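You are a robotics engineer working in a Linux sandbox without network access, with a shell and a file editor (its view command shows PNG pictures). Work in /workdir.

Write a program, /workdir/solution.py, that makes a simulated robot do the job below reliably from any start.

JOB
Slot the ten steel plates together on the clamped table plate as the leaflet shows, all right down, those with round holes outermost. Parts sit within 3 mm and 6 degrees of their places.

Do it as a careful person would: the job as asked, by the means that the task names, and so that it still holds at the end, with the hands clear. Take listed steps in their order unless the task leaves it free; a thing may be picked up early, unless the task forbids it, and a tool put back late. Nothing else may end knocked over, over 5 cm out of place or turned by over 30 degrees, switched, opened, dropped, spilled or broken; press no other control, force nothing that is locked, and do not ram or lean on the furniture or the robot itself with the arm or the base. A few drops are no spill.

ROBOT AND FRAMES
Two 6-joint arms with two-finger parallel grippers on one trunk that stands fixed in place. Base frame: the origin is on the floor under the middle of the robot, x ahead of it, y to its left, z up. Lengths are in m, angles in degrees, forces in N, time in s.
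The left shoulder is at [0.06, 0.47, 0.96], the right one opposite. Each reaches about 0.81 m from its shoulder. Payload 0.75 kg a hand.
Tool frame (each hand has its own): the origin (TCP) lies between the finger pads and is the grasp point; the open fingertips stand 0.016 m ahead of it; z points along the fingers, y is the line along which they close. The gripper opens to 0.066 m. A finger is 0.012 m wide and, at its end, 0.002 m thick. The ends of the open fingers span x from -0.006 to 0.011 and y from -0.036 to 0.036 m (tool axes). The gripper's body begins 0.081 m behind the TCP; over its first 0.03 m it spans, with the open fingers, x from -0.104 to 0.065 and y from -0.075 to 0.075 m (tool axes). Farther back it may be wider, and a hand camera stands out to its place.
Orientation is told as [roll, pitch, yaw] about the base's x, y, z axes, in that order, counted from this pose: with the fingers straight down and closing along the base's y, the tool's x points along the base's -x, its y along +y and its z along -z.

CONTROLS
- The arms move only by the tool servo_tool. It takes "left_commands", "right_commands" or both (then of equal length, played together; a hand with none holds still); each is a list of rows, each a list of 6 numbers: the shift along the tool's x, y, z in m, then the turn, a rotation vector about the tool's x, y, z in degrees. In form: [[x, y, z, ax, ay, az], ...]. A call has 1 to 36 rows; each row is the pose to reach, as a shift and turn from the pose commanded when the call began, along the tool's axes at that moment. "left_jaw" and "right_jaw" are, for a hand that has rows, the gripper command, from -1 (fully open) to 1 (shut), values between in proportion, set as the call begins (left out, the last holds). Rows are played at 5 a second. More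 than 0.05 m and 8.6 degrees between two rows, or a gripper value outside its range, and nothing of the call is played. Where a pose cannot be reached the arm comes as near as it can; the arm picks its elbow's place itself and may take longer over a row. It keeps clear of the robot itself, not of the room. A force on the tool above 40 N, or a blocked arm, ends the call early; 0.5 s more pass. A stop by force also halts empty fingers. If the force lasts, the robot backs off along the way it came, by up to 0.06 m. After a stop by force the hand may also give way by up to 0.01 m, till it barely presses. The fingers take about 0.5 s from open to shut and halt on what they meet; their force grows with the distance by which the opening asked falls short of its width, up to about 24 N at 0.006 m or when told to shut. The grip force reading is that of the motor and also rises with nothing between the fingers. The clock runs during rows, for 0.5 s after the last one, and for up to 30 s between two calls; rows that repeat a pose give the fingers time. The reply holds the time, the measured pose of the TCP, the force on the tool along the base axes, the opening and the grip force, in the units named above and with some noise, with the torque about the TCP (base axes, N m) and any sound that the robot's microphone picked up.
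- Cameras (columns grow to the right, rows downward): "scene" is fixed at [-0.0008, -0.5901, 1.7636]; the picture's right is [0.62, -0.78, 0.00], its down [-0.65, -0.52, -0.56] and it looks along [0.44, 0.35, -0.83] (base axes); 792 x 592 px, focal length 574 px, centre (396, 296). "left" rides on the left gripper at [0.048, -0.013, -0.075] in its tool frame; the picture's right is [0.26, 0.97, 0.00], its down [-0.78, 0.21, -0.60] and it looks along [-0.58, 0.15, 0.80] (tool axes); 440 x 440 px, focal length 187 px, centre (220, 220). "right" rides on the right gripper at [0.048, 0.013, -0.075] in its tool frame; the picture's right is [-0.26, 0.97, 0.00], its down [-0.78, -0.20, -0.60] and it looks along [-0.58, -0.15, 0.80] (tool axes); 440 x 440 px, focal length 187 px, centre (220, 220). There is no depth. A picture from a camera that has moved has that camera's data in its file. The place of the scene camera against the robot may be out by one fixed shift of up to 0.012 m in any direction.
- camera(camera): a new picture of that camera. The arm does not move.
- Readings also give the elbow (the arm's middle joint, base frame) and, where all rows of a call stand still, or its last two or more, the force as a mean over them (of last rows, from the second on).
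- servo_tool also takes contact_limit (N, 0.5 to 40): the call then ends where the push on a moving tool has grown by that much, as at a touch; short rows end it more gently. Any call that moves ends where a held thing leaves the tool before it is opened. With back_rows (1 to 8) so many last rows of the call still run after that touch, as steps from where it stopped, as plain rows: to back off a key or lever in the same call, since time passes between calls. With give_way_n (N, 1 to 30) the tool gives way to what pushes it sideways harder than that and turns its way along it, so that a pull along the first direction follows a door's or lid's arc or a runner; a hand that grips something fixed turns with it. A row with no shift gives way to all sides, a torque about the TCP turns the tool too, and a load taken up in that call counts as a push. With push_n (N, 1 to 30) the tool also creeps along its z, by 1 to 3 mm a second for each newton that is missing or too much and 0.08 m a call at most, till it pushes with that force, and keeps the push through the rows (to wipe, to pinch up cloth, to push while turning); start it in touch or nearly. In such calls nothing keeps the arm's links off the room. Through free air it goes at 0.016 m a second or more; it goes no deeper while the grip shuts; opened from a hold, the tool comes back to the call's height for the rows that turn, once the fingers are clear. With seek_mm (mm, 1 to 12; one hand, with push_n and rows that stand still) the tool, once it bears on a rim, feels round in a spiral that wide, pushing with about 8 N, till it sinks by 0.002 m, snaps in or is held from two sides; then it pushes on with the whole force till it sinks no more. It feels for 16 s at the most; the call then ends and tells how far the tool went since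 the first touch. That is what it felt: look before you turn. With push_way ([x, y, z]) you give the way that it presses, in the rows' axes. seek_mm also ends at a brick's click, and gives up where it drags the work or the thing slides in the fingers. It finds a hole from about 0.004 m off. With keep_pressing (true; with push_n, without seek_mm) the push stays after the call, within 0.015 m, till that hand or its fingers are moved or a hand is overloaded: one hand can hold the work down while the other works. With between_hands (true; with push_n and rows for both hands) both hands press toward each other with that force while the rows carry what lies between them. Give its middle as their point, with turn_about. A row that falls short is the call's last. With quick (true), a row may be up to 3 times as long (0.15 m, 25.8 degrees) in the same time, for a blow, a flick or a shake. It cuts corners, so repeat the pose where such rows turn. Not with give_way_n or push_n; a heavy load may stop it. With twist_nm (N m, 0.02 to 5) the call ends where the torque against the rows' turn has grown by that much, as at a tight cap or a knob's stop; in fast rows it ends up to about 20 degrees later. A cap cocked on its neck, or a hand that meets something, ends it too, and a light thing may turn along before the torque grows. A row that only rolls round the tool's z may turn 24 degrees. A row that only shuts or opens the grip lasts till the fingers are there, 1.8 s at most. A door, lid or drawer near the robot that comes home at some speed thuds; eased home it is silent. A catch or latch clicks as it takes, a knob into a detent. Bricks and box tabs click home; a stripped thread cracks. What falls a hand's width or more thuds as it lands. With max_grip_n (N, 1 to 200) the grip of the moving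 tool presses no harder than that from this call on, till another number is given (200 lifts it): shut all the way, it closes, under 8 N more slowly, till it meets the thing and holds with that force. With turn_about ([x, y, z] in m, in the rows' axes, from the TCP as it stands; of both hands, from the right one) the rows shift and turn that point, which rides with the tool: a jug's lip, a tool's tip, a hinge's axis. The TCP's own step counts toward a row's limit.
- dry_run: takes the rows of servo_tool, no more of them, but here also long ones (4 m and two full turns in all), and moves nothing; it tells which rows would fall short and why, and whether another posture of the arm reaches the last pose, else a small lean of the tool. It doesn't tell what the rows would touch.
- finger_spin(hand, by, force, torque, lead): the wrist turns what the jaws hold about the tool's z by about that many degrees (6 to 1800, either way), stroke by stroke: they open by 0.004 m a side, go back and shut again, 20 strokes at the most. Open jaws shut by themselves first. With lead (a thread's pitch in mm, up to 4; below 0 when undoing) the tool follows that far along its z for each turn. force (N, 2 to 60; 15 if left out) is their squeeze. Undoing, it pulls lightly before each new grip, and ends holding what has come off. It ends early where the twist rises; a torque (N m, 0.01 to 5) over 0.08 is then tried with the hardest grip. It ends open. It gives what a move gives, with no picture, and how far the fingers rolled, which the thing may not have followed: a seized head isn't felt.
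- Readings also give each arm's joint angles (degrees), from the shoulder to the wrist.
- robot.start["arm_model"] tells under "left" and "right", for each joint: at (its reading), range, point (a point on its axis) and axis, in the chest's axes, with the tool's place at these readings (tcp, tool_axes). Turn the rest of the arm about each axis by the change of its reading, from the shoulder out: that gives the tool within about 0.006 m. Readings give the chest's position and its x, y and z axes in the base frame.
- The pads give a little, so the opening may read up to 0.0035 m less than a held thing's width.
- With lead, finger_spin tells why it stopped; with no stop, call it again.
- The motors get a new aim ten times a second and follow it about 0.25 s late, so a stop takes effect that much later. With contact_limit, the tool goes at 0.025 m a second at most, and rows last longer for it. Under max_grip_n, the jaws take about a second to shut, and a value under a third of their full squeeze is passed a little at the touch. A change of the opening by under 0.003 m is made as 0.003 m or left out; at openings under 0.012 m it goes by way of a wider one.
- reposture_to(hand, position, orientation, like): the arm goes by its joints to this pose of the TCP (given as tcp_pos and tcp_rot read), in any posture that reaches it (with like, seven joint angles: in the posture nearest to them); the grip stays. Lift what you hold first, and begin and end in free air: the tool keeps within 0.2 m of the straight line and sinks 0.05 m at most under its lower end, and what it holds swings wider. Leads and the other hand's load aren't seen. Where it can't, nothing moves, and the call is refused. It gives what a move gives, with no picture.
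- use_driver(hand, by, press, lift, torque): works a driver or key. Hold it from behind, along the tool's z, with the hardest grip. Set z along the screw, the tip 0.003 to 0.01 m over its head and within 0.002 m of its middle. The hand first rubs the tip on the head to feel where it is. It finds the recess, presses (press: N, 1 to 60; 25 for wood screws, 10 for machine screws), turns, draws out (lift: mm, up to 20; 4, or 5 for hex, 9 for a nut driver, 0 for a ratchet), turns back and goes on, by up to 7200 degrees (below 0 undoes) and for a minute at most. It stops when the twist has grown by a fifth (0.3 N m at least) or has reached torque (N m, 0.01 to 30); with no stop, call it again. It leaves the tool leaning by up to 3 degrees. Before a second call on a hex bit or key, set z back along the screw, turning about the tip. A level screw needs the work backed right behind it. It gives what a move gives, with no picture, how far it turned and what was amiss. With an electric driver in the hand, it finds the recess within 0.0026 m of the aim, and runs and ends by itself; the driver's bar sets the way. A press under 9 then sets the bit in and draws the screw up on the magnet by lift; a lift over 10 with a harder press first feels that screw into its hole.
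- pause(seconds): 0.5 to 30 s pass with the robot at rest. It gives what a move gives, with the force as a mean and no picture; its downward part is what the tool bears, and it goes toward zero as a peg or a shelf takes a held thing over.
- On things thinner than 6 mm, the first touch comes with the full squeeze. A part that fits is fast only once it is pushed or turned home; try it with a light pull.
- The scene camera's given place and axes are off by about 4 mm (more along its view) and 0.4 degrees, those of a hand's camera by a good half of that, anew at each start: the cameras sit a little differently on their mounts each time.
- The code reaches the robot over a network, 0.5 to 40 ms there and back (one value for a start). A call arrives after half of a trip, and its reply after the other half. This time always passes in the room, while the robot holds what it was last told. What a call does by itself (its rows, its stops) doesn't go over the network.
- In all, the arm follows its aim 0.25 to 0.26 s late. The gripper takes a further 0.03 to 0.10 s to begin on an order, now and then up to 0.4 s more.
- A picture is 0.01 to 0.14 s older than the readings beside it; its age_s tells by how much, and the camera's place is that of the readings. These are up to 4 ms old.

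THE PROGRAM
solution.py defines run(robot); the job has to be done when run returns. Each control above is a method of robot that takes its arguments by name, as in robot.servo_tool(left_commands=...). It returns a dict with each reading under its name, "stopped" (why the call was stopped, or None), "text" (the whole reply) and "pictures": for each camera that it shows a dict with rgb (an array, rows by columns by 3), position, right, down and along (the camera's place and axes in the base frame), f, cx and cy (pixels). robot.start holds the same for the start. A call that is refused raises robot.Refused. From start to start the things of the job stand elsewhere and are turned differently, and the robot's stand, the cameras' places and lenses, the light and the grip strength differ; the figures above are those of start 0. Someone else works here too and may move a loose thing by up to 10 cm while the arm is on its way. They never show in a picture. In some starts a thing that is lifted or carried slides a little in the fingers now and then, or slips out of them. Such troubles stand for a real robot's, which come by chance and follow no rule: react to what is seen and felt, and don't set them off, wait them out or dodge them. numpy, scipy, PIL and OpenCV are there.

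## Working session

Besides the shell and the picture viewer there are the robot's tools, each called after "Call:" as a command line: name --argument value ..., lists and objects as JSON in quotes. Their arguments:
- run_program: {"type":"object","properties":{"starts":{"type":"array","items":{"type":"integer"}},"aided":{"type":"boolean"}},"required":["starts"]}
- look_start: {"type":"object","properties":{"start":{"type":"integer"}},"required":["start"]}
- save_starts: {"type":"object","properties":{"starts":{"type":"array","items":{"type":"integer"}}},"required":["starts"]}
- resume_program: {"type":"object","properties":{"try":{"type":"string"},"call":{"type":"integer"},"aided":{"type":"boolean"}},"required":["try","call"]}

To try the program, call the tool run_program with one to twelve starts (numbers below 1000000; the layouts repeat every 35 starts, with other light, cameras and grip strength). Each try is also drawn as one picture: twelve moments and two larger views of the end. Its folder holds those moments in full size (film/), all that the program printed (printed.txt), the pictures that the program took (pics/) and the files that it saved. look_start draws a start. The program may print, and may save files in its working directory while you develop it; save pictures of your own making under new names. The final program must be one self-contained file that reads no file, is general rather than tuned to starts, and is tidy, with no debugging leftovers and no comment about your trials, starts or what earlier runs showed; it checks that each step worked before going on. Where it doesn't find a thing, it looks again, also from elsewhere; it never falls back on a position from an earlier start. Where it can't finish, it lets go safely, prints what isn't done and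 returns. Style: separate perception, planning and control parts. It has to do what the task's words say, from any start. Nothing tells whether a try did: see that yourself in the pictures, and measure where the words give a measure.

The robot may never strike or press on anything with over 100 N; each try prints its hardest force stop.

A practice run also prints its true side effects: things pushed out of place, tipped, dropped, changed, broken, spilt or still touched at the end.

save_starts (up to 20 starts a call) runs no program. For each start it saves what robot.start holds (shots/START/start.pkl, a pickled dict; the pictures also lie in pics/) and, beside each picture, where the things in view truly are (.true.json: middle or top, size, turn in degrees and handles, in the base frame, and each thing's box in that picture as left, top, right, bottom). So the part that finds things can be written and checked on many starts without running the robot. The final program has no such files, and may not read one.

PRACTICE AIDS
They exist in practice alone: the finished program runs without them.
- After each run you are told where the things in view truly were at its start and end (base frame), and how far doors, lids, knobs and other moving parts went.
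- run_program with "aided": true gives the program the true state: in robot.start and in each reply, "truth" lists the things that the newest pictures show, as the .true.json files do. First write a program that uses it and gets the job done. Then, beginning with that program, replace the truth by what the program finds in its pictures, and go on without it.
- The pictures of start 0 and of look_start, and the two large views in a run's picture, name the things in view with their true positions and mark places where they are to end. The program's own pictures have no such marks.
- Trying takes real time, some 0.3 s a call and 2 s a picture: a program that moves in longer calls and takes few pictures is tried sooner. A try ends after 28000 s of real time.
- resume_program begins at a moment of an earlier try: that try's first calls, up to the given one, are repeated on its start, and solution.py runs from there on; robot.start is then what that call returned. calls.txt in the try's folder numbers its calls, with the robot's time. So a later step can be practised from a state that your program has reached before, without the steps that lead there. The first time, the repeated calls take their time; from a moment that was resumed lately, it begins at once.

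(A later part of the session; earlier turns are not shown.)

```bash
cd /workdir && ls && wc -l src/*.py exp*.py && cat mk.sh && cat src/a_head.py src/c_arm.py
```

```text
an3.py
an4.py
an5.py
an6.py
base.py
dbg.py
exp1.py
exp2.py
exp3.py
exp4.py
exp5.py
exp6.py
exp7.py
exp_common.py
lay.py
log.txt
m1.py
mk.sh
mont.py
p1.py
p2.py
pics
runs
shots
solution.py
src
start0
t1.py
t2.py
t3.py
t4.py
util.py
v
  185 src/a_head.py
  272 src/b_track.py
  260 src/c_arm.py
   60 src/d_sight.py
  111 src/e_plan.py
  213 src/f_job.py
   24 exp1.py
   17 exp2.py
   27 exp3.py
   25 exp4.py
   46 exp5.py
   28 exp6.py
   28 exp7.py
   43 exp_common.py
 1339 total
#!/bin/bash
cat src/a_head.py src/b_track.py src/c_arm.py src/d_sight.py src/e_plan.py src/f_job.py dbg.py exp_common.py "$@" > solution.py
"""Slot ten steel plates together on the clamped table plate."""
import cv2
import numpy as np
from scipy.spatial import ConvexHull, cKDTree
from scipy.spatial.transform import Rotation

# ======================================================================================
# Geometry: poses are 4 x 4 matrices, small changes are (shift in m, turn in rad)
# ======================================================================================
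DEG = np.pi / 180


def pose(position=(0, 0, 0), axes=None):
    out = np.eye(4)
    out[:3, 3] = position
    if axes is not None:
        out[:3, :3] = axes
    return out


def shift(x=0.0, y=0.0, z=0.0):
    return pose((x, y, z))


def turn(axis, degrees):
    return pose(axes=Rotation.from_euler(axis, degrees, degrees=True).as_matrix())


def inverse(a):
    return pose(-a[:3, :3].T @ a[:3, 3], a[:3, :3].T)


def apply(a, points):
    return np.asarray(points, float) @ a[:3, :3].T + a[:3, 3]


def change(d):
    return pose(d[:3], Rotation.from_rotvec(d[3:]).as_matrix())


def difference(a, b):
    """The change that leads from pose a to pose b, along the axes of a."""
    d = inverse(a) @ b
    return np.r_[d[:3, 3], Rotation.from_matrix(d[:3, :3]).as_rotvec()]


def spread(mm, degrees):
    """A covariance from standard deviations of shift and turn."""
    return np.diag(np.r_[np.ones(3) * mm * 1e-3, np.ones(3) * degrees * DEG] ** 2)


def about(point, covariance):
    """A covariance of changes about a point, told about the origin."""
    lever = np.eye(6)
    lever[:3, 3:] = np.cross(point, np.eye(3)).T
    return lever @ covariance @ lever.T


def between(a, b, share):
    return a @ change(difference(a, b) * share)


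def box(x, y, z):
    return np.array([(a, b, c) for a in x for b in y for c in z], float)


# ======================================================================================
# The parts. A plate's frame: x along it, y through it, z up from the edge that it rests on
# ======================================================================================
THICK, HEIGHT, PITCH = 0.004, 0.050, 0.050
TAB_DEPTH, TAB_WIDTH, TAB_AT = 0.006, 0.030, 0.050
SLOT_WIDTH, CHAMFER, HOLE_RADIUS = 0.0048, 0.002, 0.008
LONG, SHORT = 0.270, 0.170
TABLE_SIZE = (0.176, 0.276, 0.006)
LONG_SEATS = (np.arange(4) - 1.5) * PITCH
SHORT_SEATS = (np.arange(6) - 2.5) * PITCH
CLAMPS = [(0.097 * a, 0.100 * b) for a in (-1, 1) for b in (-1, 1)]


def circle(x, y, radius):
    angles = np.linspace(0, -2 * np.pi, 24, endpoint=False)
    return np.c_[x + radius * np.cos(angles), y + radius * np.sin(angles)]


def rectangle(x, y, width, height):
    return np.array([(-1, -1), (1, -1), (1, 1), (-1, 1)]) * (width / 2, height / 2) + (x, y)


class Shape:
    """A flat part: loops (the material on their left) drawn out to a thickness."""
    CELL = 0.00025

    def __init__(self, loops, faces, frame):
        self.faces, self.frame = faces, frame
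        self.low, self.high = loops[0].min(0), loops[0].max(0)
        self.solid = np.zeros(np.ceil((self.high - self.low) / self.CELL).astype(int)[::-1] + 1, np.uint8)
        cv2.fillPoly(self.solid, [np.round((c - self.low) / self.CELL).astype(np.int32) for c in loops], 1)
        self.solid = cv2.erode(self.solid, np.ones((3, 3), np.uint8), borderValue=0).astype(bool)
        self.weight = self.solid.sum() * self.CELL ** 2 * (faces[1] - faces[0]) * 78000
        edges = []
        for number, loop in enumerate(loops):
            runs = np.roll(loop, -1, 0) - loop
            lengths = np.linalg.norm(runs, axis=1)
            runs = runs / lengths[:, None]
            walls = np.c_[runs[:, 1], -runs[:, 0], np.zeros(len(runs))]
            for face, side in zip(faces, (-1, 1)):
                for start, run, length, wall in zip(loop, runs, lengths, walls):
                    count = int(np.ceil(length / 0.001))
                    for along in (np.arange(count) + 0.5) * length / count:
                        edges.append(np.r_[start + run * along, face, run, 0, 0, 0, side, wall, length / count, number])
            for k, corner in enumerate(loop):
                if runs[k - 1, 0] * runs[k, 1] - runs[k - 1, 1] * runs[k, 0] > 0.5:
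                    for depth in np.linspace(*faces, 5)[1:-1]:
                        edges.append(np.r_[corner, depth, 0, 0, 1, walls[k - 1], walls[k], 0.0013, number])
        edges = np.array(edges)
        axes = frame[:3, :3].T
        self.points = apply(frame, edges[:, :3])
        self.tangents, self.normals, self.walls = (edges[:, k:k + 3] @ axes for k in (3, 6, 9))
        self.lengths, self.loop = edges[:, 12], edges[:, 13].astype(int)

    def hides(self, eye, points):
        """Which points (own frame) lie behind the part as seen from the eye."""
        back = inverse(self.frame)
        eye, points = apply(back, eye), apply(back, points)
        rays = eye - points
        rays[np.abs(rays) < 1e-9] = 1e-9
        low = (np.r_[self.low, self.faces[0] + 0.0002] - points) / rays
        high = (np.r_[self.high, self.faces[1] - 0.0002] - points) / rays
        enter = np.maximum(np.minimum(low, high).max(1), 0)
        leave = np.minimum(np.maximum(low, high).min(1), 1)
        hidden = leave > enter
        steps = enter[hidden, None] + (leave - enter)[hidden, None] * np.linspace(0.02, 0.98, 7)
        cells = (points[hidden, None, :2] + rays[hidden, None, :2] * steps[..., None] - self.low) / self.CELL
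        cells = np.clip(np.round(cells).astype(int), 0, np.array(self.solid.shape[::-1]) - 1)
        hidden[hidden] = self.solid[cells[..., 1], cells[..., 0]].any(1)
        return hidden


def plate_shape(length, holed):
    def slot(x, edge, way):
        half, inward = SLOT_WIDTH / 2, edge + way * CHAMFER
        side = [(half + CHAMFER, edge), (half, inward), (half, HEIGHT / 2)]
        return [(x - way * a, b) for a, b in side] + [(x + way * a, b) for a, b in side[::-1]]

    def tab(x):
        half = TAB_WIDTH / 2
        side = [(half, 0), (half, CHAMFER - TAB_DEPTH), (half - CHAMFER, -TAB_DEPTH)]
        return [(x - a, b) for a, b in side] + [(x + a, b) for a, b in side[::-1]]

    if length == LONG:
        seats = SHORT_SEATS
        bottom = tab(-TAB_AT) + tab(TAB_AT)
        top = [p for x in seats[::-1] for p in slot(x, HEIGHT, -1)]
    else:
        seats = LONG_SEATS
        bottom, top = [p for x in seats for p in slot(x, 0, 1)], []
    end = length / 2
    outline = np.array([(-end, 0)] + bottom + [(end, 0), (end, HEIGHT)] + top + [(-end, HEIGHT)])
    holes = [circle(x + PITCH / 2, HEIGHT / 2, HOLE_RADIUS) for x in seats[:-1]] if holed else []
    return Shape([outline] + holes, (-THICK / 2, THICK / 2), turn('x', 90))


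def table_shape():
    holes = [circle(x + PITCH / 2, y + PITCH / 2, HOLE_RADIUS) for x in LONG_SEATS[:-1] for y in SHORT_SEATS[:-1]]
    slots = [rectangle(x, y, SLOT_WIDTH, TAB_WIDTH + 0.0005)[::-1] for x in LONG_SEATS for y in (-TAB_AT, TAB_AT)]
    return Shape([rectangle(0, 0, *TABLE_SIZE[:2])] + holes + slots, (-TABLE_SIZE[2], 0), np.eye(4))


PLATE_SHAPES = {(length, holed): plate_shape(length, holed) for length in (LONG, SHORT) for holed in (False, True)}
TABLE_SHAPE = table_shape()

# The gripper in its tool frame, as convex pieces. A finger: z, its span in x, its span outward.
FINGER = np.vstack([box(x, d, (z,)) for z, x, d in (
    (0.017, (-0.005, 0.006), (0.000, 0.003)), (-0.022, (-0.018, 0.019), (0.003, 0.018)),
    (-0.046, (-0.028, 0.029), (0.005, 0.026)), (-0.058, (-0.028, 0.024), (0.006, 0.026)),
    (-0.080, (-0.020, 0.018), (0.007, 0.026)))])
GRIPPER_BODY = [box((-0.022, 0.022), (-0.075, 0.075), (-0.102, -0.078)),
                box((-0.038, 0.030), (-0.030, 0.030), (-0.200, -0.080)),
                box((-0.110, -0.030), (-0.023, 0.023), (-0.140, -0.095)),
                box((0.020, 0.066), (-0.024, 0.024), (-0.096, -0.072))]


def fingers(width):
    return [(FINGER + (0, width / 2, 0)) * (1, side, 1) for side in (-1, 1)]


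# ======================================================================================
# Control: one arm, with its sag, its friction and the error of its readings
# ======================================================================================
FINGERS_DOWN = pose(axes=np.diag([-1.0, 1.0, -1.0]))
JOINTS = [0, 1, 3, 4, 5, 6]
OPEN = 0.066


class Trouble(Exception):
    """A step did not work."""


def tool_pose(reply, hand):
    axes = Rotation.from_euler('xyz', reply[hand + '_tcp_rot'], degrees=True).as_matrix()
    return pose(reply[hand + '_tcp_pos'], axes) @ FINGERS_DOWN


class Kinematics:
    def __init__(self, model, chest):
        self.rest = np.radians(model['at'])[JOINTS]
        self.limits = np.radians(model['range'])[JOINTS]
        self.points = apply(chest, np.array(model['point'])[JOINTS])
        axes = np.array(model['axis'])[JOINTS] @ chest[:3, :3].T
        self.axes = axes / np.linalg.norm(axes, axis=1, keepdims=True)
        self.tool = chest @ pose(model['tcp'], Rotation.from_matrix(np.array(model['tool_axes']).T).as_matrix())
        self.shoulder, self.wrist = self.points[1], apply(inverse(self.tool), self.points[4])
        self.links = np.linalg.norm([self.points[2] - self.shoulder, self.points[4] - self.points[2]], axis=1)
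        self.zeros = self.rest[1:3] - self.bends(self.tool)

    def bends(self, tool):
        """The upper arm's angle from upright and the elbow's bend that bring the wrist behind this tool pose."""
        (upper, fore), way = self.links, apply(tool, self.wrist) - self.shoulder
        bend = np.arccos(np.clip((way @ way - upper ** 2 - fore ** 2) / (2 * upper * fore), -1, 1))
        rise = np.arctan2(fore * np.sin(bend), upper + fore * np.cos(bend))
        return np.array([np.arctan2(np.hypot(*way[:2]), way[2]) - rise, bend])

    def posture(self, tool):
        """The joint angles for a pose with the elbow up and the wrist bent down."""
        way, rest = apply(tool, self.wrist) - self.shoulder, self.points[4] - self.shoulder
        waist = self.rest[0] + (np.arctan2(way[1], way[0]) - np.arctan2(rest[1], rest[0])) * self.axes[0, 2]
        angles = np.r_[waist, self.bends(tool) + self.zeros, 0, 1, 0]
        angles[5] = difference(self.forward(angles)[0], tool)[5] * np.sign(self.axes[5] @ self.tool[:3, 2])
        angles = self.solve(tool, angles)[0]
        if np.sin(angles[4]) < 0:
            angles[3:] = angles[3] + np.pi, -angles[4], angles[5] + np.pi
        return (angles + np.pi) % (2 * np.pi) - np.pi

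    def forward(self, angles):
        """The tool's pose, its Jacobian and the joints' places."""
        turns = Rotation.from_rotvec(self.axes * (angles - self.rest)[:, None]).as_matrix()
        chain, axes, points = np.eye(4), [], []
        for rotation, axis, point in zip(turns, self.axes, self.points):
            axes.append(chain[:3, :3] @ axis)
            points.append(apply(chain, point))
            chain = chain @ pose(point - rotation @ point, rotation)
        tool, axes, points = chain @ self.tool, np.array(axes), np.array(points)
        return tool, np.vstack([np.cross(axes, tool[:3, 3] - points).T, axes.T]), points

    def solve(self, target, angles):
        """Joint angles for a pose, near the given ones, and how far (m) they miss it."""
        angles, scale = np.array(angles), np.array([1, 1, 1, 0.2, 0.2, 0.2])
        for _ in range(40):
            tool, jacobian, _ = self.forward(angles)
            error = (difference(tool, target).reshape(2, 3) @ tool[:3, :3].T).ravel() * scale
            if np.linalg.norm(error) < 1e-5:
                break
            jacobian = jacobian * scale[:, None]
            step = np.linalg.solve(jacobian.T @ jacobian + 2e-5 * np.eye(6), jacobian.T @ error)
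            angles += step * min(1, 0.5 / np.abs(step).max())
            angles[2] = max(angles[2], 16 * DEG)
        return angles, np.linalg.norm(error)


class ReadingError:
    """Learns from pictures how far the tool truly is from where it is read (a Gaussian process)."""

    def __init__(self):
        self.places, self.errors, self.noises = [], [], []

    @staticmethod
    def place(reading, load):
        return np.r_[reading[:3, 3] / 0.25, reading[:3, :3].ravel() / 1.3, load / 6]

    @staticmethod
    def kernel(a, b):
        gap = np.linalg.norm(a[:, None] - b, axis=2)
        return (np.kron(np.ones_like(gap), spread(5, 2.2)) + np.kron(np.exp(-gap ** 2 / 2), spread(3, 1.2))
                + np.kron(np.exp(-gap / 0.4), spread(1.2, 0.4)))

    def add(self, reading, load, true, covariance):
        axes = np.kron(np.eye(2), true[:3, :3])
        self.places.append(self.place(reading, load))
        self.errors.append(np.r_[true[:3, 3] - reading[:3, 3],
                                 Rotation.from_matrix(true[:3, :3] @ reading[:3, :3].T).as_rotvec()])
        self.noises.append(axes @ covariance @ axes.T)

    def at(self, reading, load):
        """The error (room axes) expected at a reading, and its covariance."""
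        here = self.place(reading, load)[None]
        own = self.kernel(here, here)
        if not self.places:
            return np.zeros(6), own
        places = np.array(self.places)
        ages = np.arange(len(places))[::-1]
        near = np.argsort(np.linalg.norm(places - here, axis=1) + 0.002 * ages)[:14]
        known = self.kernel(places[near], places[near])
        for k, index in enumerate(near):
            known[6 * k:6 * k + 6, 6 * k:6 * k + 6] += self.noises[index] + spread(0.6, 0.25) * min(ages[index], 2)
        cross = self.kernel(here, places[near])
        gain = np.linalg.solve(known, cross.T).T
        return gain @ np.array(self.errors)[near].ravel(), own - gain @ cross.T

    @staticmethod
    def applied(reading, error):
        return pose(reading[:3, 3] + error[:3], Rotation.from_rotvec(error[3:]).as_matrix() @ reading[:3, :3])


class Arm:
    """Loads are lists of (force on the tool in room axes, where it acts in tool axes)."""
    STIFFNESS = np.array([43.0, 265.0, 227.0, 30.0, 37.0, 10.4])
    LEAST_BEND, SHOULDER_MARGIN = 35 * DEG, 2.5 * DEG

    def __init__(self, robot, hand):
        start = robot.start
        self.robot, self.hand, self.reply = robot, hand, start
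        self.side = 1 if hand == 'left' else -1
        chest = pose(start['chest position'], np.array(start['chest axes']).T)
        self.kinematics = Kinematics(start['arm_model'][hand], chest)
        self.error = ReadingError()
        self.command = self.reading
        self.loads = []
        self.lag_bias = np.zeros((2, 6))

    @property
    def reading(self):
        return tool_pose(self.reply, self.hand)

    @property
    def width(self):
        return self.reply[self.hand + '_width']

    @property
    def angles(self):
        return self.kinematics.solve(self.reading, np.radians(self.reply[self.hand + '_joint angles'])[JOINTS])[0]

    @property
    def load(self):
        return -sum(force[2] for force, _ in self.loads)

    def believed(self):
        """The tool's true pose as far as it is known, and the covariance of that in tool axes."""
        error, covariance = self.error.at(self.reading, self.load)
        tool = self.error.applied(self.reading, error)
        axes = np.kron(np.eye(2), tool[:3, :3])
        return tool, axes.T @ covariance @ axes

    @property
    def tool(self):
        return self.believed()[0]

    def reading_for(self, tool):
        return self.error.applied(tool, -self.error.at(tool, self.load)[0])

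    def reaches(self, tool, margin=0.0):
        shoulder, elbow = self.kinematics.bends(self.reading_for(tool)) + self.kinematics.zeros
        return shoulder <= self.kinematics.limits[1, 1] - self.SHOULDER_MARGIN - margin and elbow >= self.LEAST_BEND + margin

    def at_ease(self, tool):
        """Whether a pose is in reach and well off the wrist's limits and its stretched-out posture."""
        if not self.reaches(tool, DEG):
            return False
        angles = self.kinematics.posture(self.reading_for(tool))
        inside = np.abs(angles[3:] - self.kinematics.limits[3:].mean(1)) < np.ptp(self.kinematics.limits[3:], axis=1) / 2 - 8 * DEG
        return inside.all() and angles[4] > 13 * DEG

    def lags(self, angles, loads):
        """How far each joint stays from its command while it turns forward (row 0) and backward (row 1)."""
        tool, jacobian, points = self.kinematics.forward(angles)
        wrist = -np.cross(jacobian[3:].T, points[4] - points)[:, 2]
        own = (wrist * (0, 6.3, 1.7, 0, 0, 0) - jacobian[2] * (6.7, 6.7, 1.7, 1.7, 0.8, 0)) / self.STIFFNESS
        wrench = sum((np.r_[force, np.cross(tool[:3, :3] @ point, force)] for force, point in loads), np.zeros(6))
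        sag = own + wrench @ jacobian / self.STIFFNESS
        friction = np.array([0.16, 0.38, 0.35, 0.15, 0.22, 0.18]) * DEG + 0.3 * np.abs(own) + 0.25 * np.abs(sag)
        return np.array([sag - friction, sag + friction]) + self.lag_bias

    def send(self, commands, jaw=None, **options):
        """Play commanded poses; steps too long for one row are split."""
        poses = [self.command]
        for command in commands:
            start = poses[-1]
            step = difference(start, command)
            count = int(np.ceil(max(np.linalg.norm(step[:3]) / 0.045, np.linalg.norm(step[3:]) / (7.5 * DEG), 1)))
            poses += [between(start, command, (k + 1) / count) for k in range(count)]
        if jaw is not None:
            options[self.hand + '_jaw'] = float(np.clip(1 - 2 * jaw / OPEN, -1, 1))
        for first in range(1, len(poses), 36):
            chunk = poses[first:first + 36]
            rows = [(difference(self.command, p) / np.array([1, 1, 1, DEG, DEG, DEG])).tolist() for p in chunk]
            self.reply = self.robot.servo_tool(**{self.hand + '_commands': rows}, **options)
            self.command = chunk[-1]
            if self.reply['stopped']:
                self.command = self.reading
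                raise Trouble('the %s arm was stopped: %s' % (self.hand, self.reply['stopped']))

    def track(self, path, loads, **options):
        """Run along joint waypoints, one to a row, with each joint's lag taken up in advance."""
        previous = self.angles
        forward, backward = self.lags(previous, self.loads)
        lag = previous - self.kinematics.solve(self.command, previous)[0]
        state = (lag - forward) / np.maximum(backward - forward, 0.05 * DEG)
        way, commands = np.zeros(6), []
        for row, angles in enumerate(path):
            moving = np.abs(angles - previous) > 0.04 * DEG
            way = np.where(moving, np.sign(angles - previous), way)
            previous = np.where(moving, angles, previous)
            state = np.where(way == 0, state, way < 0)
            share = min((row + 1) / min(len(path), 4), 1)
            forward, backward = (1 - share) * self.lags(angles, self.loads) + share * self.lags(angles, loads)
            lag = forward + state * np.maximum(backward - forward, 0.05 * DEG)
            commands.append(self.kinematics.forward(previous - lag)[0])
        self.loads = loads
        self.send(commands + commands[-1:] * 2, **options)
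        return way

    def joint_path(self, tools, speed):
        """Joint waypoints along straight lines through true tool poses, at a speed in m/s."""
        here, angles, path = self.reading, self.angles, []
        for goal in map(self.reading_for, tools):
            step = difference(here, goal)
            count = int(np.ceil(max(np.linalg.norm(step[:3]), 0.2 * np.linalg.norm(step[3:]), 1e-6) / (0.2 * speed)))
            for k in range(count):
                angles, miss = self.kinematics.solve(between(here, goal, (k + 1) / count), angles)
                if miss > 0.004:
                    raise Trouble('the %s arm does not reach that far' % self.hand)
                path.append(angles)
            here = goal
        return path

    def move(self, *tools, speed=0.08, loads=None, free=True, **options):
        """Move through true tool poses. In free air, what is left over improves the model of the lags."""
        path = self.joint_path(tools, speed)
        if loads is not None:
            path += path[-1:] * (4 - len(path))
        way = self.track(path, self.loads if loads is None else loads, **options)
        if free:
            left_over = np.clip(self.angles - path[-1], -0.5 * DEG, 0.5 * DEG)
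            self.lag_bias += 0.5 * left_over * np.array([way > 0, way < 0])

    def swing(self, tool):
        """Go to a pose in free air by the joints."""
        goal = self.reading_for(tool)
        like = np.insert(np.degrees(self.kinematics.posture(goal)), 2, 0)
        orientation = Rotation.from_matrix((goal @ FINGERS_DOWN)[:3, :3]).as_euler('xyz', degrees=True)
        self.reply = self.robot.reposture_to(hand=self.hand, position=goal[:3, 3].tolist(),
                                             orientation=orientation.tolist(), like=like.tolist())
        self.command = goal

    def set_jaw(self, width, **options):
        self.send([self.command] * 5, jaw=width, **options)
```

```bash
cd /workdir && cat src/b_track.py src/d_sight.py
```

```text
# ======================================================================================
# Perception: the parts' edges are fitted to the pictures
# ======================================================================================
class Frame:
    """A pose in a parent frame (or the room), with what is known of it before a fit."""

    def __init__(self, local, parent=None, shape=None):
        self.local, self.parent, self.shape = local, parent, shape
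        self.expected, self.covariance = local, None

    def expect(self, local, covariance):
        self.local, self.expected, self.covariance = local, local, covariance

    def chain(self):
        return [self] + (self.parent.chain() if self.parent else [])

    @property
    def world(self):
        return self.parent.world @ self.local if self.parent else self.local


def camera_pose(picture):
    axes = np.array([picture['right'], picture['down'], picture['along']]).T
    return pose(picture['position'], Rotation.from_matrix(axes).as_matrix())


class View:
    """A picture, the frame of its camera and the pixels that the robot hides."""
    BINS = 12

    def __init__(self, picture, frame):
        self.frame, self.rgb = frame, np.ascontiguousarray(picture['rgb'])
        self.focal, self.centre = picture['f'], np.array([picture['cx'], picture['cy']]) - 0.5
        self.size = np.array(self.rgb.shape[1::-1])
        self.image = cv2.GaussianBlur(np.sqrt(self.rgb.astype(np.float32) / 255 + 0.02), (0, 0), 0.7)
        self.slope = [cv2.Sobel(self.image, cv2.CV_32F, 1 - k, k, ksize=3, scale=0.125) for k in (0, 1)]
        strength = np.sqrt((self.slope[0] ** 2 + self.slope[1] ** 2).sum(2))
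        self.noise = max(float(np.percentile(strength, 35)), 0.003)
        self.hidden = np.zeros(self.rgb.shape[:2], np.uint8)
        self.maps = {}

    def pixels(self, local):
        return local[..., :2] / np.maximum(local[..., 2:], 1e-3) * self.focal + self.centre

    def project(self, points):
        return self.pixels(apply(inverse(self.frame.world), points))

    def hide(self, corners, margin):
        """Leave out the pixels of a convex solid, given by its corners in the room."""
        near = 0.004
        local = apply(inverse(self.frame.world), corners)
        front, back = local[local[:, 2] > near], local[local[:, 2] <= near]
        if len(front):
            cuts = [a + (b - a) * (a[2] - near) / (a[2] - b[2]) for a in front for b in back]
            hull = cv2.convexHull(np.round(self.pixels(np.array(list(front) + cuts))).astype(np.int32))
            cv2.fillConvexPoly(self.hidden, hull, 1)
            cv2.polylines(self.hidden, [hull], True, 1, 2 * margin + 1)

    def clear(self, pixels):
        inside = ((pixels > 3) & (pixels < self.size - 4)).all(-1)
        cells = np.clip(np.round(pixels).astype(int), 0, self.size - 1)
        return inside & (self.hidden[cells[..., 1], cells[..., 0]] == 0)

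    @staticmethod
    def sample(image, pixels):
        flat = pixels.reshape(len(pixels), -1, 2).astype(np.float32)
        values = cv2.remap(image, flat[..., 0], flat[..., 1], cv2.INTER_LINEAR, borderMode=cv2.BORDER_REPLICATE)
        return values.reshape(pixels.shape[:-1] + image.shape[2:])

    def saturate(self, strength):
        return strength ** 2 / (strength ** 2 + (3 * self.noise) ** 2)

    def edge_maps(self, blur):
        """For each direction, how much an edge across it stands out near each pixel."""
        if not self.maps:
            maps = []
            for angle in np.arange(self.BINS) * np.pi / self.BINS:
                c, s = np.float32(np.cos(angle)), np.float32(np.sin(angle))
                across = np.linalg.norm(self.slope[0] * c + self.slope[1] * s, axis=2)
                along = np.linalg.norm(self.slope[1] * c - self.slope[0] * s, axis=2)
                maps.append(self.saturate(np.maximum(across - 1.5 * along, 0)) * (self.hidden == 0))
            self.maps[0] = maps
        if blur not in self.maps:
            grow = np.ones((2 * (blur // 2) + 1,) * 2, np.uint8)
            grown = [cv2.dilate(cv2.GaussianBlur(m, (0, 0), 0.8), grow) for m in self.maps[0]]
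            maps = np.array([cv2.GaussianBlur(m, (0, 0), 0.5 * blur) - 0.7 * cv2.GaussianBlur(m, (0, 0), 3 + 2 * blur)
                             for m in grown])
            maps[:, [0, -1]] = maps[:, :, [0, -1]] = 0
            self.maps[blur] = maps
        return self.maps[blur]

    def find_edges(self, pixels, normals, reach):
        """Distance along each normal to the likeliest edge within reach, and its weight."""
        steps = np.arange(-reach - 1, reach + 1.01, 0.5)
        tangents = normals[:, ::-1] * (-1, 1)
        spots = (pixels[:, None, None] + normals[:, None, None] * steps[:, None, None]
                 + tangents[:, None, None] * np.array([-1.2, 0, 1.2])[:, None])
        gx, gy = (self.sample(g, spots).mean(2) for g in self.slope)
        nx, ny = normals[:, 0, None, None], normals[:, 1, None, None]
        across, along = np.linalg.norm(gx * nx + gy * ny, axis=2), np.linalg.norm(gy * nx - gx * ny, axis=2)
        before, middle, after = across[:, :-2], across[:, 1:-1], across[:, 2:]
        strength = np.maximum(middle - along[:, 1:-1], 0) * ((middle > before) & (middle >= after))
        best = np.argmax(np.sqrt(strength) * np.exp(-(steps[1:-1] / reach) ** 2), axis=1)
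        before, middle, after, strength = (a[np.arange(len(best)), best] for a in (before, middle, after, strength))
        peak = np.clip(0.25 * (after - before) / np.maximum(2 * middle - before - after, 1e-9), -0.25, 0.25)
        return steps[1:-1][best] + peak, self.saturate(strength)


class Outline:
    """Samples on those edges of a part that a view should show."""

    def __init__(self, view, part, solids, spacing=2.5):
        self.view, self.part = view, part
        shape, place, eye = part.shape, part.world, view.frame.world[:3, 3]
        rays = apply(inverse(place), eye) - shape.points
        keep = np.flatnonzero(np.maximum((rays * shape.normals).sum(1), (rays * shape.walls).sum(1)) > 0)
        points = apply(place, shape.points[keep])
        ahead = apply(inverse(view.frame.world), points)[:, 2] > 0.02
        keep = keep[ahead & view.clear(view.project(points))]
        ends = [view.project(apply(place, shape.points[keep] + k * shape.tangents[keep] * shape.lengths[keep, None]))
                for k in (0, 1)]
        run = np.cumsum(np.linalg.norm(ends[1] - ends[0], axis=1)) // spacing
        keep = keep[np.diff(run, prepend=0) > 0]
        for solid in solids:
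            back = inverse(solid.world)
            keep = keep[~solid.shape.hides(apply(back, eye), apply(back @ place, shape.points[keep]))]
        self.index, self.points, self.tangents = keep, shape.points[keep], shape.tangents[keep]

    def __len__(self):
        return len(self.index)

    def drawn(self):
        """The samples in camera axes, their pixels and the edge normals there."""
        place = inverse(self.view.frame.world) @ self.part.world
        local = apply(place, self.points)
        pixels = self.view.pixels(local)
        run = self.view.pixels(local + self.tangents @ place[:3, :3].T * 1e-4) - pixels
        return local, pixels, run[:, ::-1] * (-1, 1) / np.maximum(np.linalg.norm(run, axis=1, keepdims=True), 1e-12)

    def motion(self, free):
        """How the samples' pixels move with a change of each free frame: samples x 2 x (6 per frame)."""
        local = self.drawn()[0]
        camera = self.view.frame.world
        lens = np.zeros((len(self), 2, 3))
        lens[:, 0, 0] = lens[:, 1, 1] = 1
        lens[:, :, 2] = -local[:, :2] / local[:, 2:]
        lens *= (self.view.focal / local[:, 2])[:, None, None]
        blocks = []
        for frame in free:
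            sign = (frame in self.part.chain()) - (frame in self.view.frame.chain())
            relative = inverse(frame.world) @ camera
            by_shift = sign * lens @ relative[:3, :3].T
            blocks += [by_shift, np.cross(apply(relative, local)[:, None], by_shift)]
        return np.concatenate(blocks, axis=2)

    def support(self):
        """For each sample, how well the picture shows an edge right there (0 to 1)."""
        if not len(self):
            return np.zeros(0)
        _, pixels, normals = self.drawn()
        distance, weight = self.view.find_edges(pixels, normals, 1.5)
        return weight * np.exp(-(distance / 0.9) ** 2)


class Fit:
    """Moves the free frames until the parts' edges lie on the edges in the views."""
    PIXEL_ERROR = 1.5

    def __init__(self, views, parts, free, solids):
        self.views, self.parts, self.free, self.solids = views, parts, free, solids
        self.covariance = None

    def outlines(self, spacing=2.5):
        found = [Outline(view, part, self.solids, spacing) for view in self.views for part in self.parts]
        return [outline for outline in found if len(outline)]

    def state(self):
        return [frame.local for frame in self.free]

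    def restore(self, state):
        for frame, local in zip(self.free, state):
            frame.local = local

    def move(self, step):
        for frame, d in zip(self.free, step.reshape(-1, 6)):
            frame.local = frame.local @ change(d)

    def prior(self):
        """The free frames' offsets from what was expected, and the weight of that expectation."""
        weight = np.zeros((6 * len(self.free),) * 2)
        for k, frame in enumerate(self.free):
            weight[6 * k:6 * k + 6, 6 * k:6 * k + 6] = np.linalg.inv(frame.covariance)
        return np.concatenate([difference(frame.expected, frame.local) for frame in self.free]), weight

    def refine(self, reaches=(4, 3, 2, 2, 1.5, 1.5)):
        outlines = []
        for count, reach in enumerate(reaches):
            if count % 3 == 0:
                outlines = self.outlines()
            offset, prior = self.prior()
            rows, distances, weights = [np.zeros((0, len(offset)))], [[]], [[]]
            for outline in outlines:
                _, pixels, normals = outline.drawn()
                distance, weight = outline.view.find_edges(pixels, normals, reach)
                rows.append(np.einsum('ni,nij->nj', normals, outline.motion(self.free)))
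                distances.append(distance)
                weights.append(weight / self.PIXEL_ERROR ** 2)
            rows, distances, weights = np.vstack(rows), np.concatenate(distances), np.concatenate(weights)
            step = np.zeros(len(offset))
            for _ in range(4):
                robust = weights / (1 + ((distances - rows @ step) / (0.45 * reach)) ** 2) ** 2
                normal = rows.T @ (rows * robust[:, None]) + prior
                step = np.linalg.solve(normal, rows.T @ (robust * distances) - prior @ offset)
            self.move(step)
            self.covariance = np.linalg.inv(normal)

    def score(self):
        offset, prior = self.prior()
        return sum((o.support() - 0.25).sum() for o in self.outlines()) - 1.5 * offset @ prior @ offset

    def search(self, tries=3):
        """Look for the poses all over their expected spread, then refine the best few."""
        start, rng = self.state(), np.random.default_rng(0)
        outlines = self.outlines(6.0)
        candidates = [np.zeros(6 * len(self.free))]
        if outlines:
            candidates += self.coarse_steps(outlines, rng, tries)
        results = []
        for step in candidates:
            self.restore(start)
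            self.move(step)
            self.refine((3, 2, 2, 1.5))
            results.append((self.score(), len(results), self.state()))
        self.restore(max(results)[2])
        self.refine((2, 1.5, 1.5))

    def coarse_steps(self, outlines, rng, count):
        offset, prior = self.prior()
        root = np.linalg.cholesky(np.linalg.inv(prior))
        drawn = []
        for outline in outlines:
            _, pixels, normals = outline.drawn()
            bins = np.round(np.arctan2(normals[:, 1], normals[:, 0]) * View.BINS / np.pi).astype(int) % View.BINS
            drawn.append((outline.view, pixels.astype(np.float32), bins, outline.motion(self.free)))
        moves = np.vstack([motion.reshape(-1, len(offset)) for *_, motion in drawn])
        seen = moves.T @ moves * 2 / len(moves)

        def scores(steps, blur):
            total = -0.25 * np.einsum('ki,ij,kj->k', steps + offset, prior, steps + offset)
            for view, pixels, bins, motion in drawn:
                moved = (steps @ motion.reshape(-1, len(offset)).T).astype(np.float32).reshape(len(steps), -1, 2)
                cells = np.clip(moved + pixels + 0.5, 0, view.size - 1).astype(np.int32)
                total += view.edge_maps(blur)[bins, cells[..., 1], cells[..., 0]].sum(1)
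            return total

        def distinct(steps, values, apart, limit):
            steps, chosen = steps[np.argsort(-values)], []
            while len(steps) and len(chosen) < limit:
                chosen.append(steps[0])
                gaps = steps - steps[0]
                steps = steps[np.einsum('ki,ij,kj->k', gaps, seen, gaps) > apart ** 2]
            return np.array(chosen)

        steps = rng.standard_normal((2500, len(offset))) @ root.T * 1.2 - offset
        for blur, keep in ((8, 60), (6, 50), (4, 40), (4, 30), (2, 20), (2, 12)):
            best = distinct(steps, scores(steps, blur), 0.5 * blur, keep)
            scatter = np.linalg.cholesky(np.linalg.inv(prior + seen * 6 / blur ** 2))
            steps = np.repeat(best, 900 // keep, axis=0)
            steps = np.vstack([best, steps + rng.standard_normal(steps.shape) @ scatter.T * 0.8])
        return list(distinct(steps, scores(steps, 2), 2.0, count))



class Plate(Frame):
    def __init__(self, local, length, holed):
        super().__init__(local, shape=PLATE_SHAPES[length, holed])
        self.length, self.holed = length, holed

    def attach(self, parent):
        world = self.world
        self.parent, self.local = parent, inverse(parent.world) @ world if parent else world


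class Sight:
    """What is known of the table plate, the plates and the hands, kept up to date from pictures."""

    def __init__(self, robot, arms):
        self.robot, self.arms = robot, arms
        self.hands = {arm: Frame(arm.reading) for arm in arms}
        self.cameras = {arm: Frame(inverse(arm.reading) @ camera_pose(robot.start['pictures'][arm.hand]), self.hands[arm])
                        for arm in arms}
        self.table, self.plates = None, []

    @property
    def parts(self):
        return [self.table] + self.plates

    def update_hands(self):
        for arm, hand in self.hands.items():
            tool, covariance = arm.believed()
            hand.expect(tool, covariance + spread(1.5, 0.6))

    def hand_view(self, arm):
        view = View(self.robot.camera(camera=arm.hand)['pictures'][arm.hand], self.cameras[arm])
        for other, hand in self.hands.items():
            for piece in fingers(other.width) + ([] if other is arm else GRIPPER_BODY):
                view.hide(apply(hand.world, piece), 6 if other is arm else 4)
        return view

    def look(self, arms, plate=None, covariance=None, steady=False):
        """Place these hands' cameras against the parts at rest, and find one plate. Returns how well it shows."""
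        self.update_hands()
        views = [self.hand_view(arm) for arm in arms]
        resting = [part for part in self.parts if steady or part is not plate]
        free = [self.hands[arm] for arm in arms]
        for view, hand in zip(views, free):
            Fit([view], resting, [hand], self.parts).search()
        if plate:
            plate.expect(plate.local, covariance)
            Fit(views, [plate], [plate], self.parts).search()
        fit = Fit(views, self.parts, free + [plate] * bool(plate), self.parts)
        fit.refine((2, 1.5, 1.5))
        for k, arm in enumerate(arms):
            arm.error.add(arm.reading, arm.load, free[k].local, fit.covariance[6 * k:6 * k + 6, 6 * k:6 * k + 6])
        self.last = fit
        return min(support(view, [plate], self.parts) for view in views) if plate else None


def support(view, parts, solids):
    values = np.concatenate([Outline(view, part, solids).support() for part in parts])
    return values.sum() / (len(values) + 5)
```

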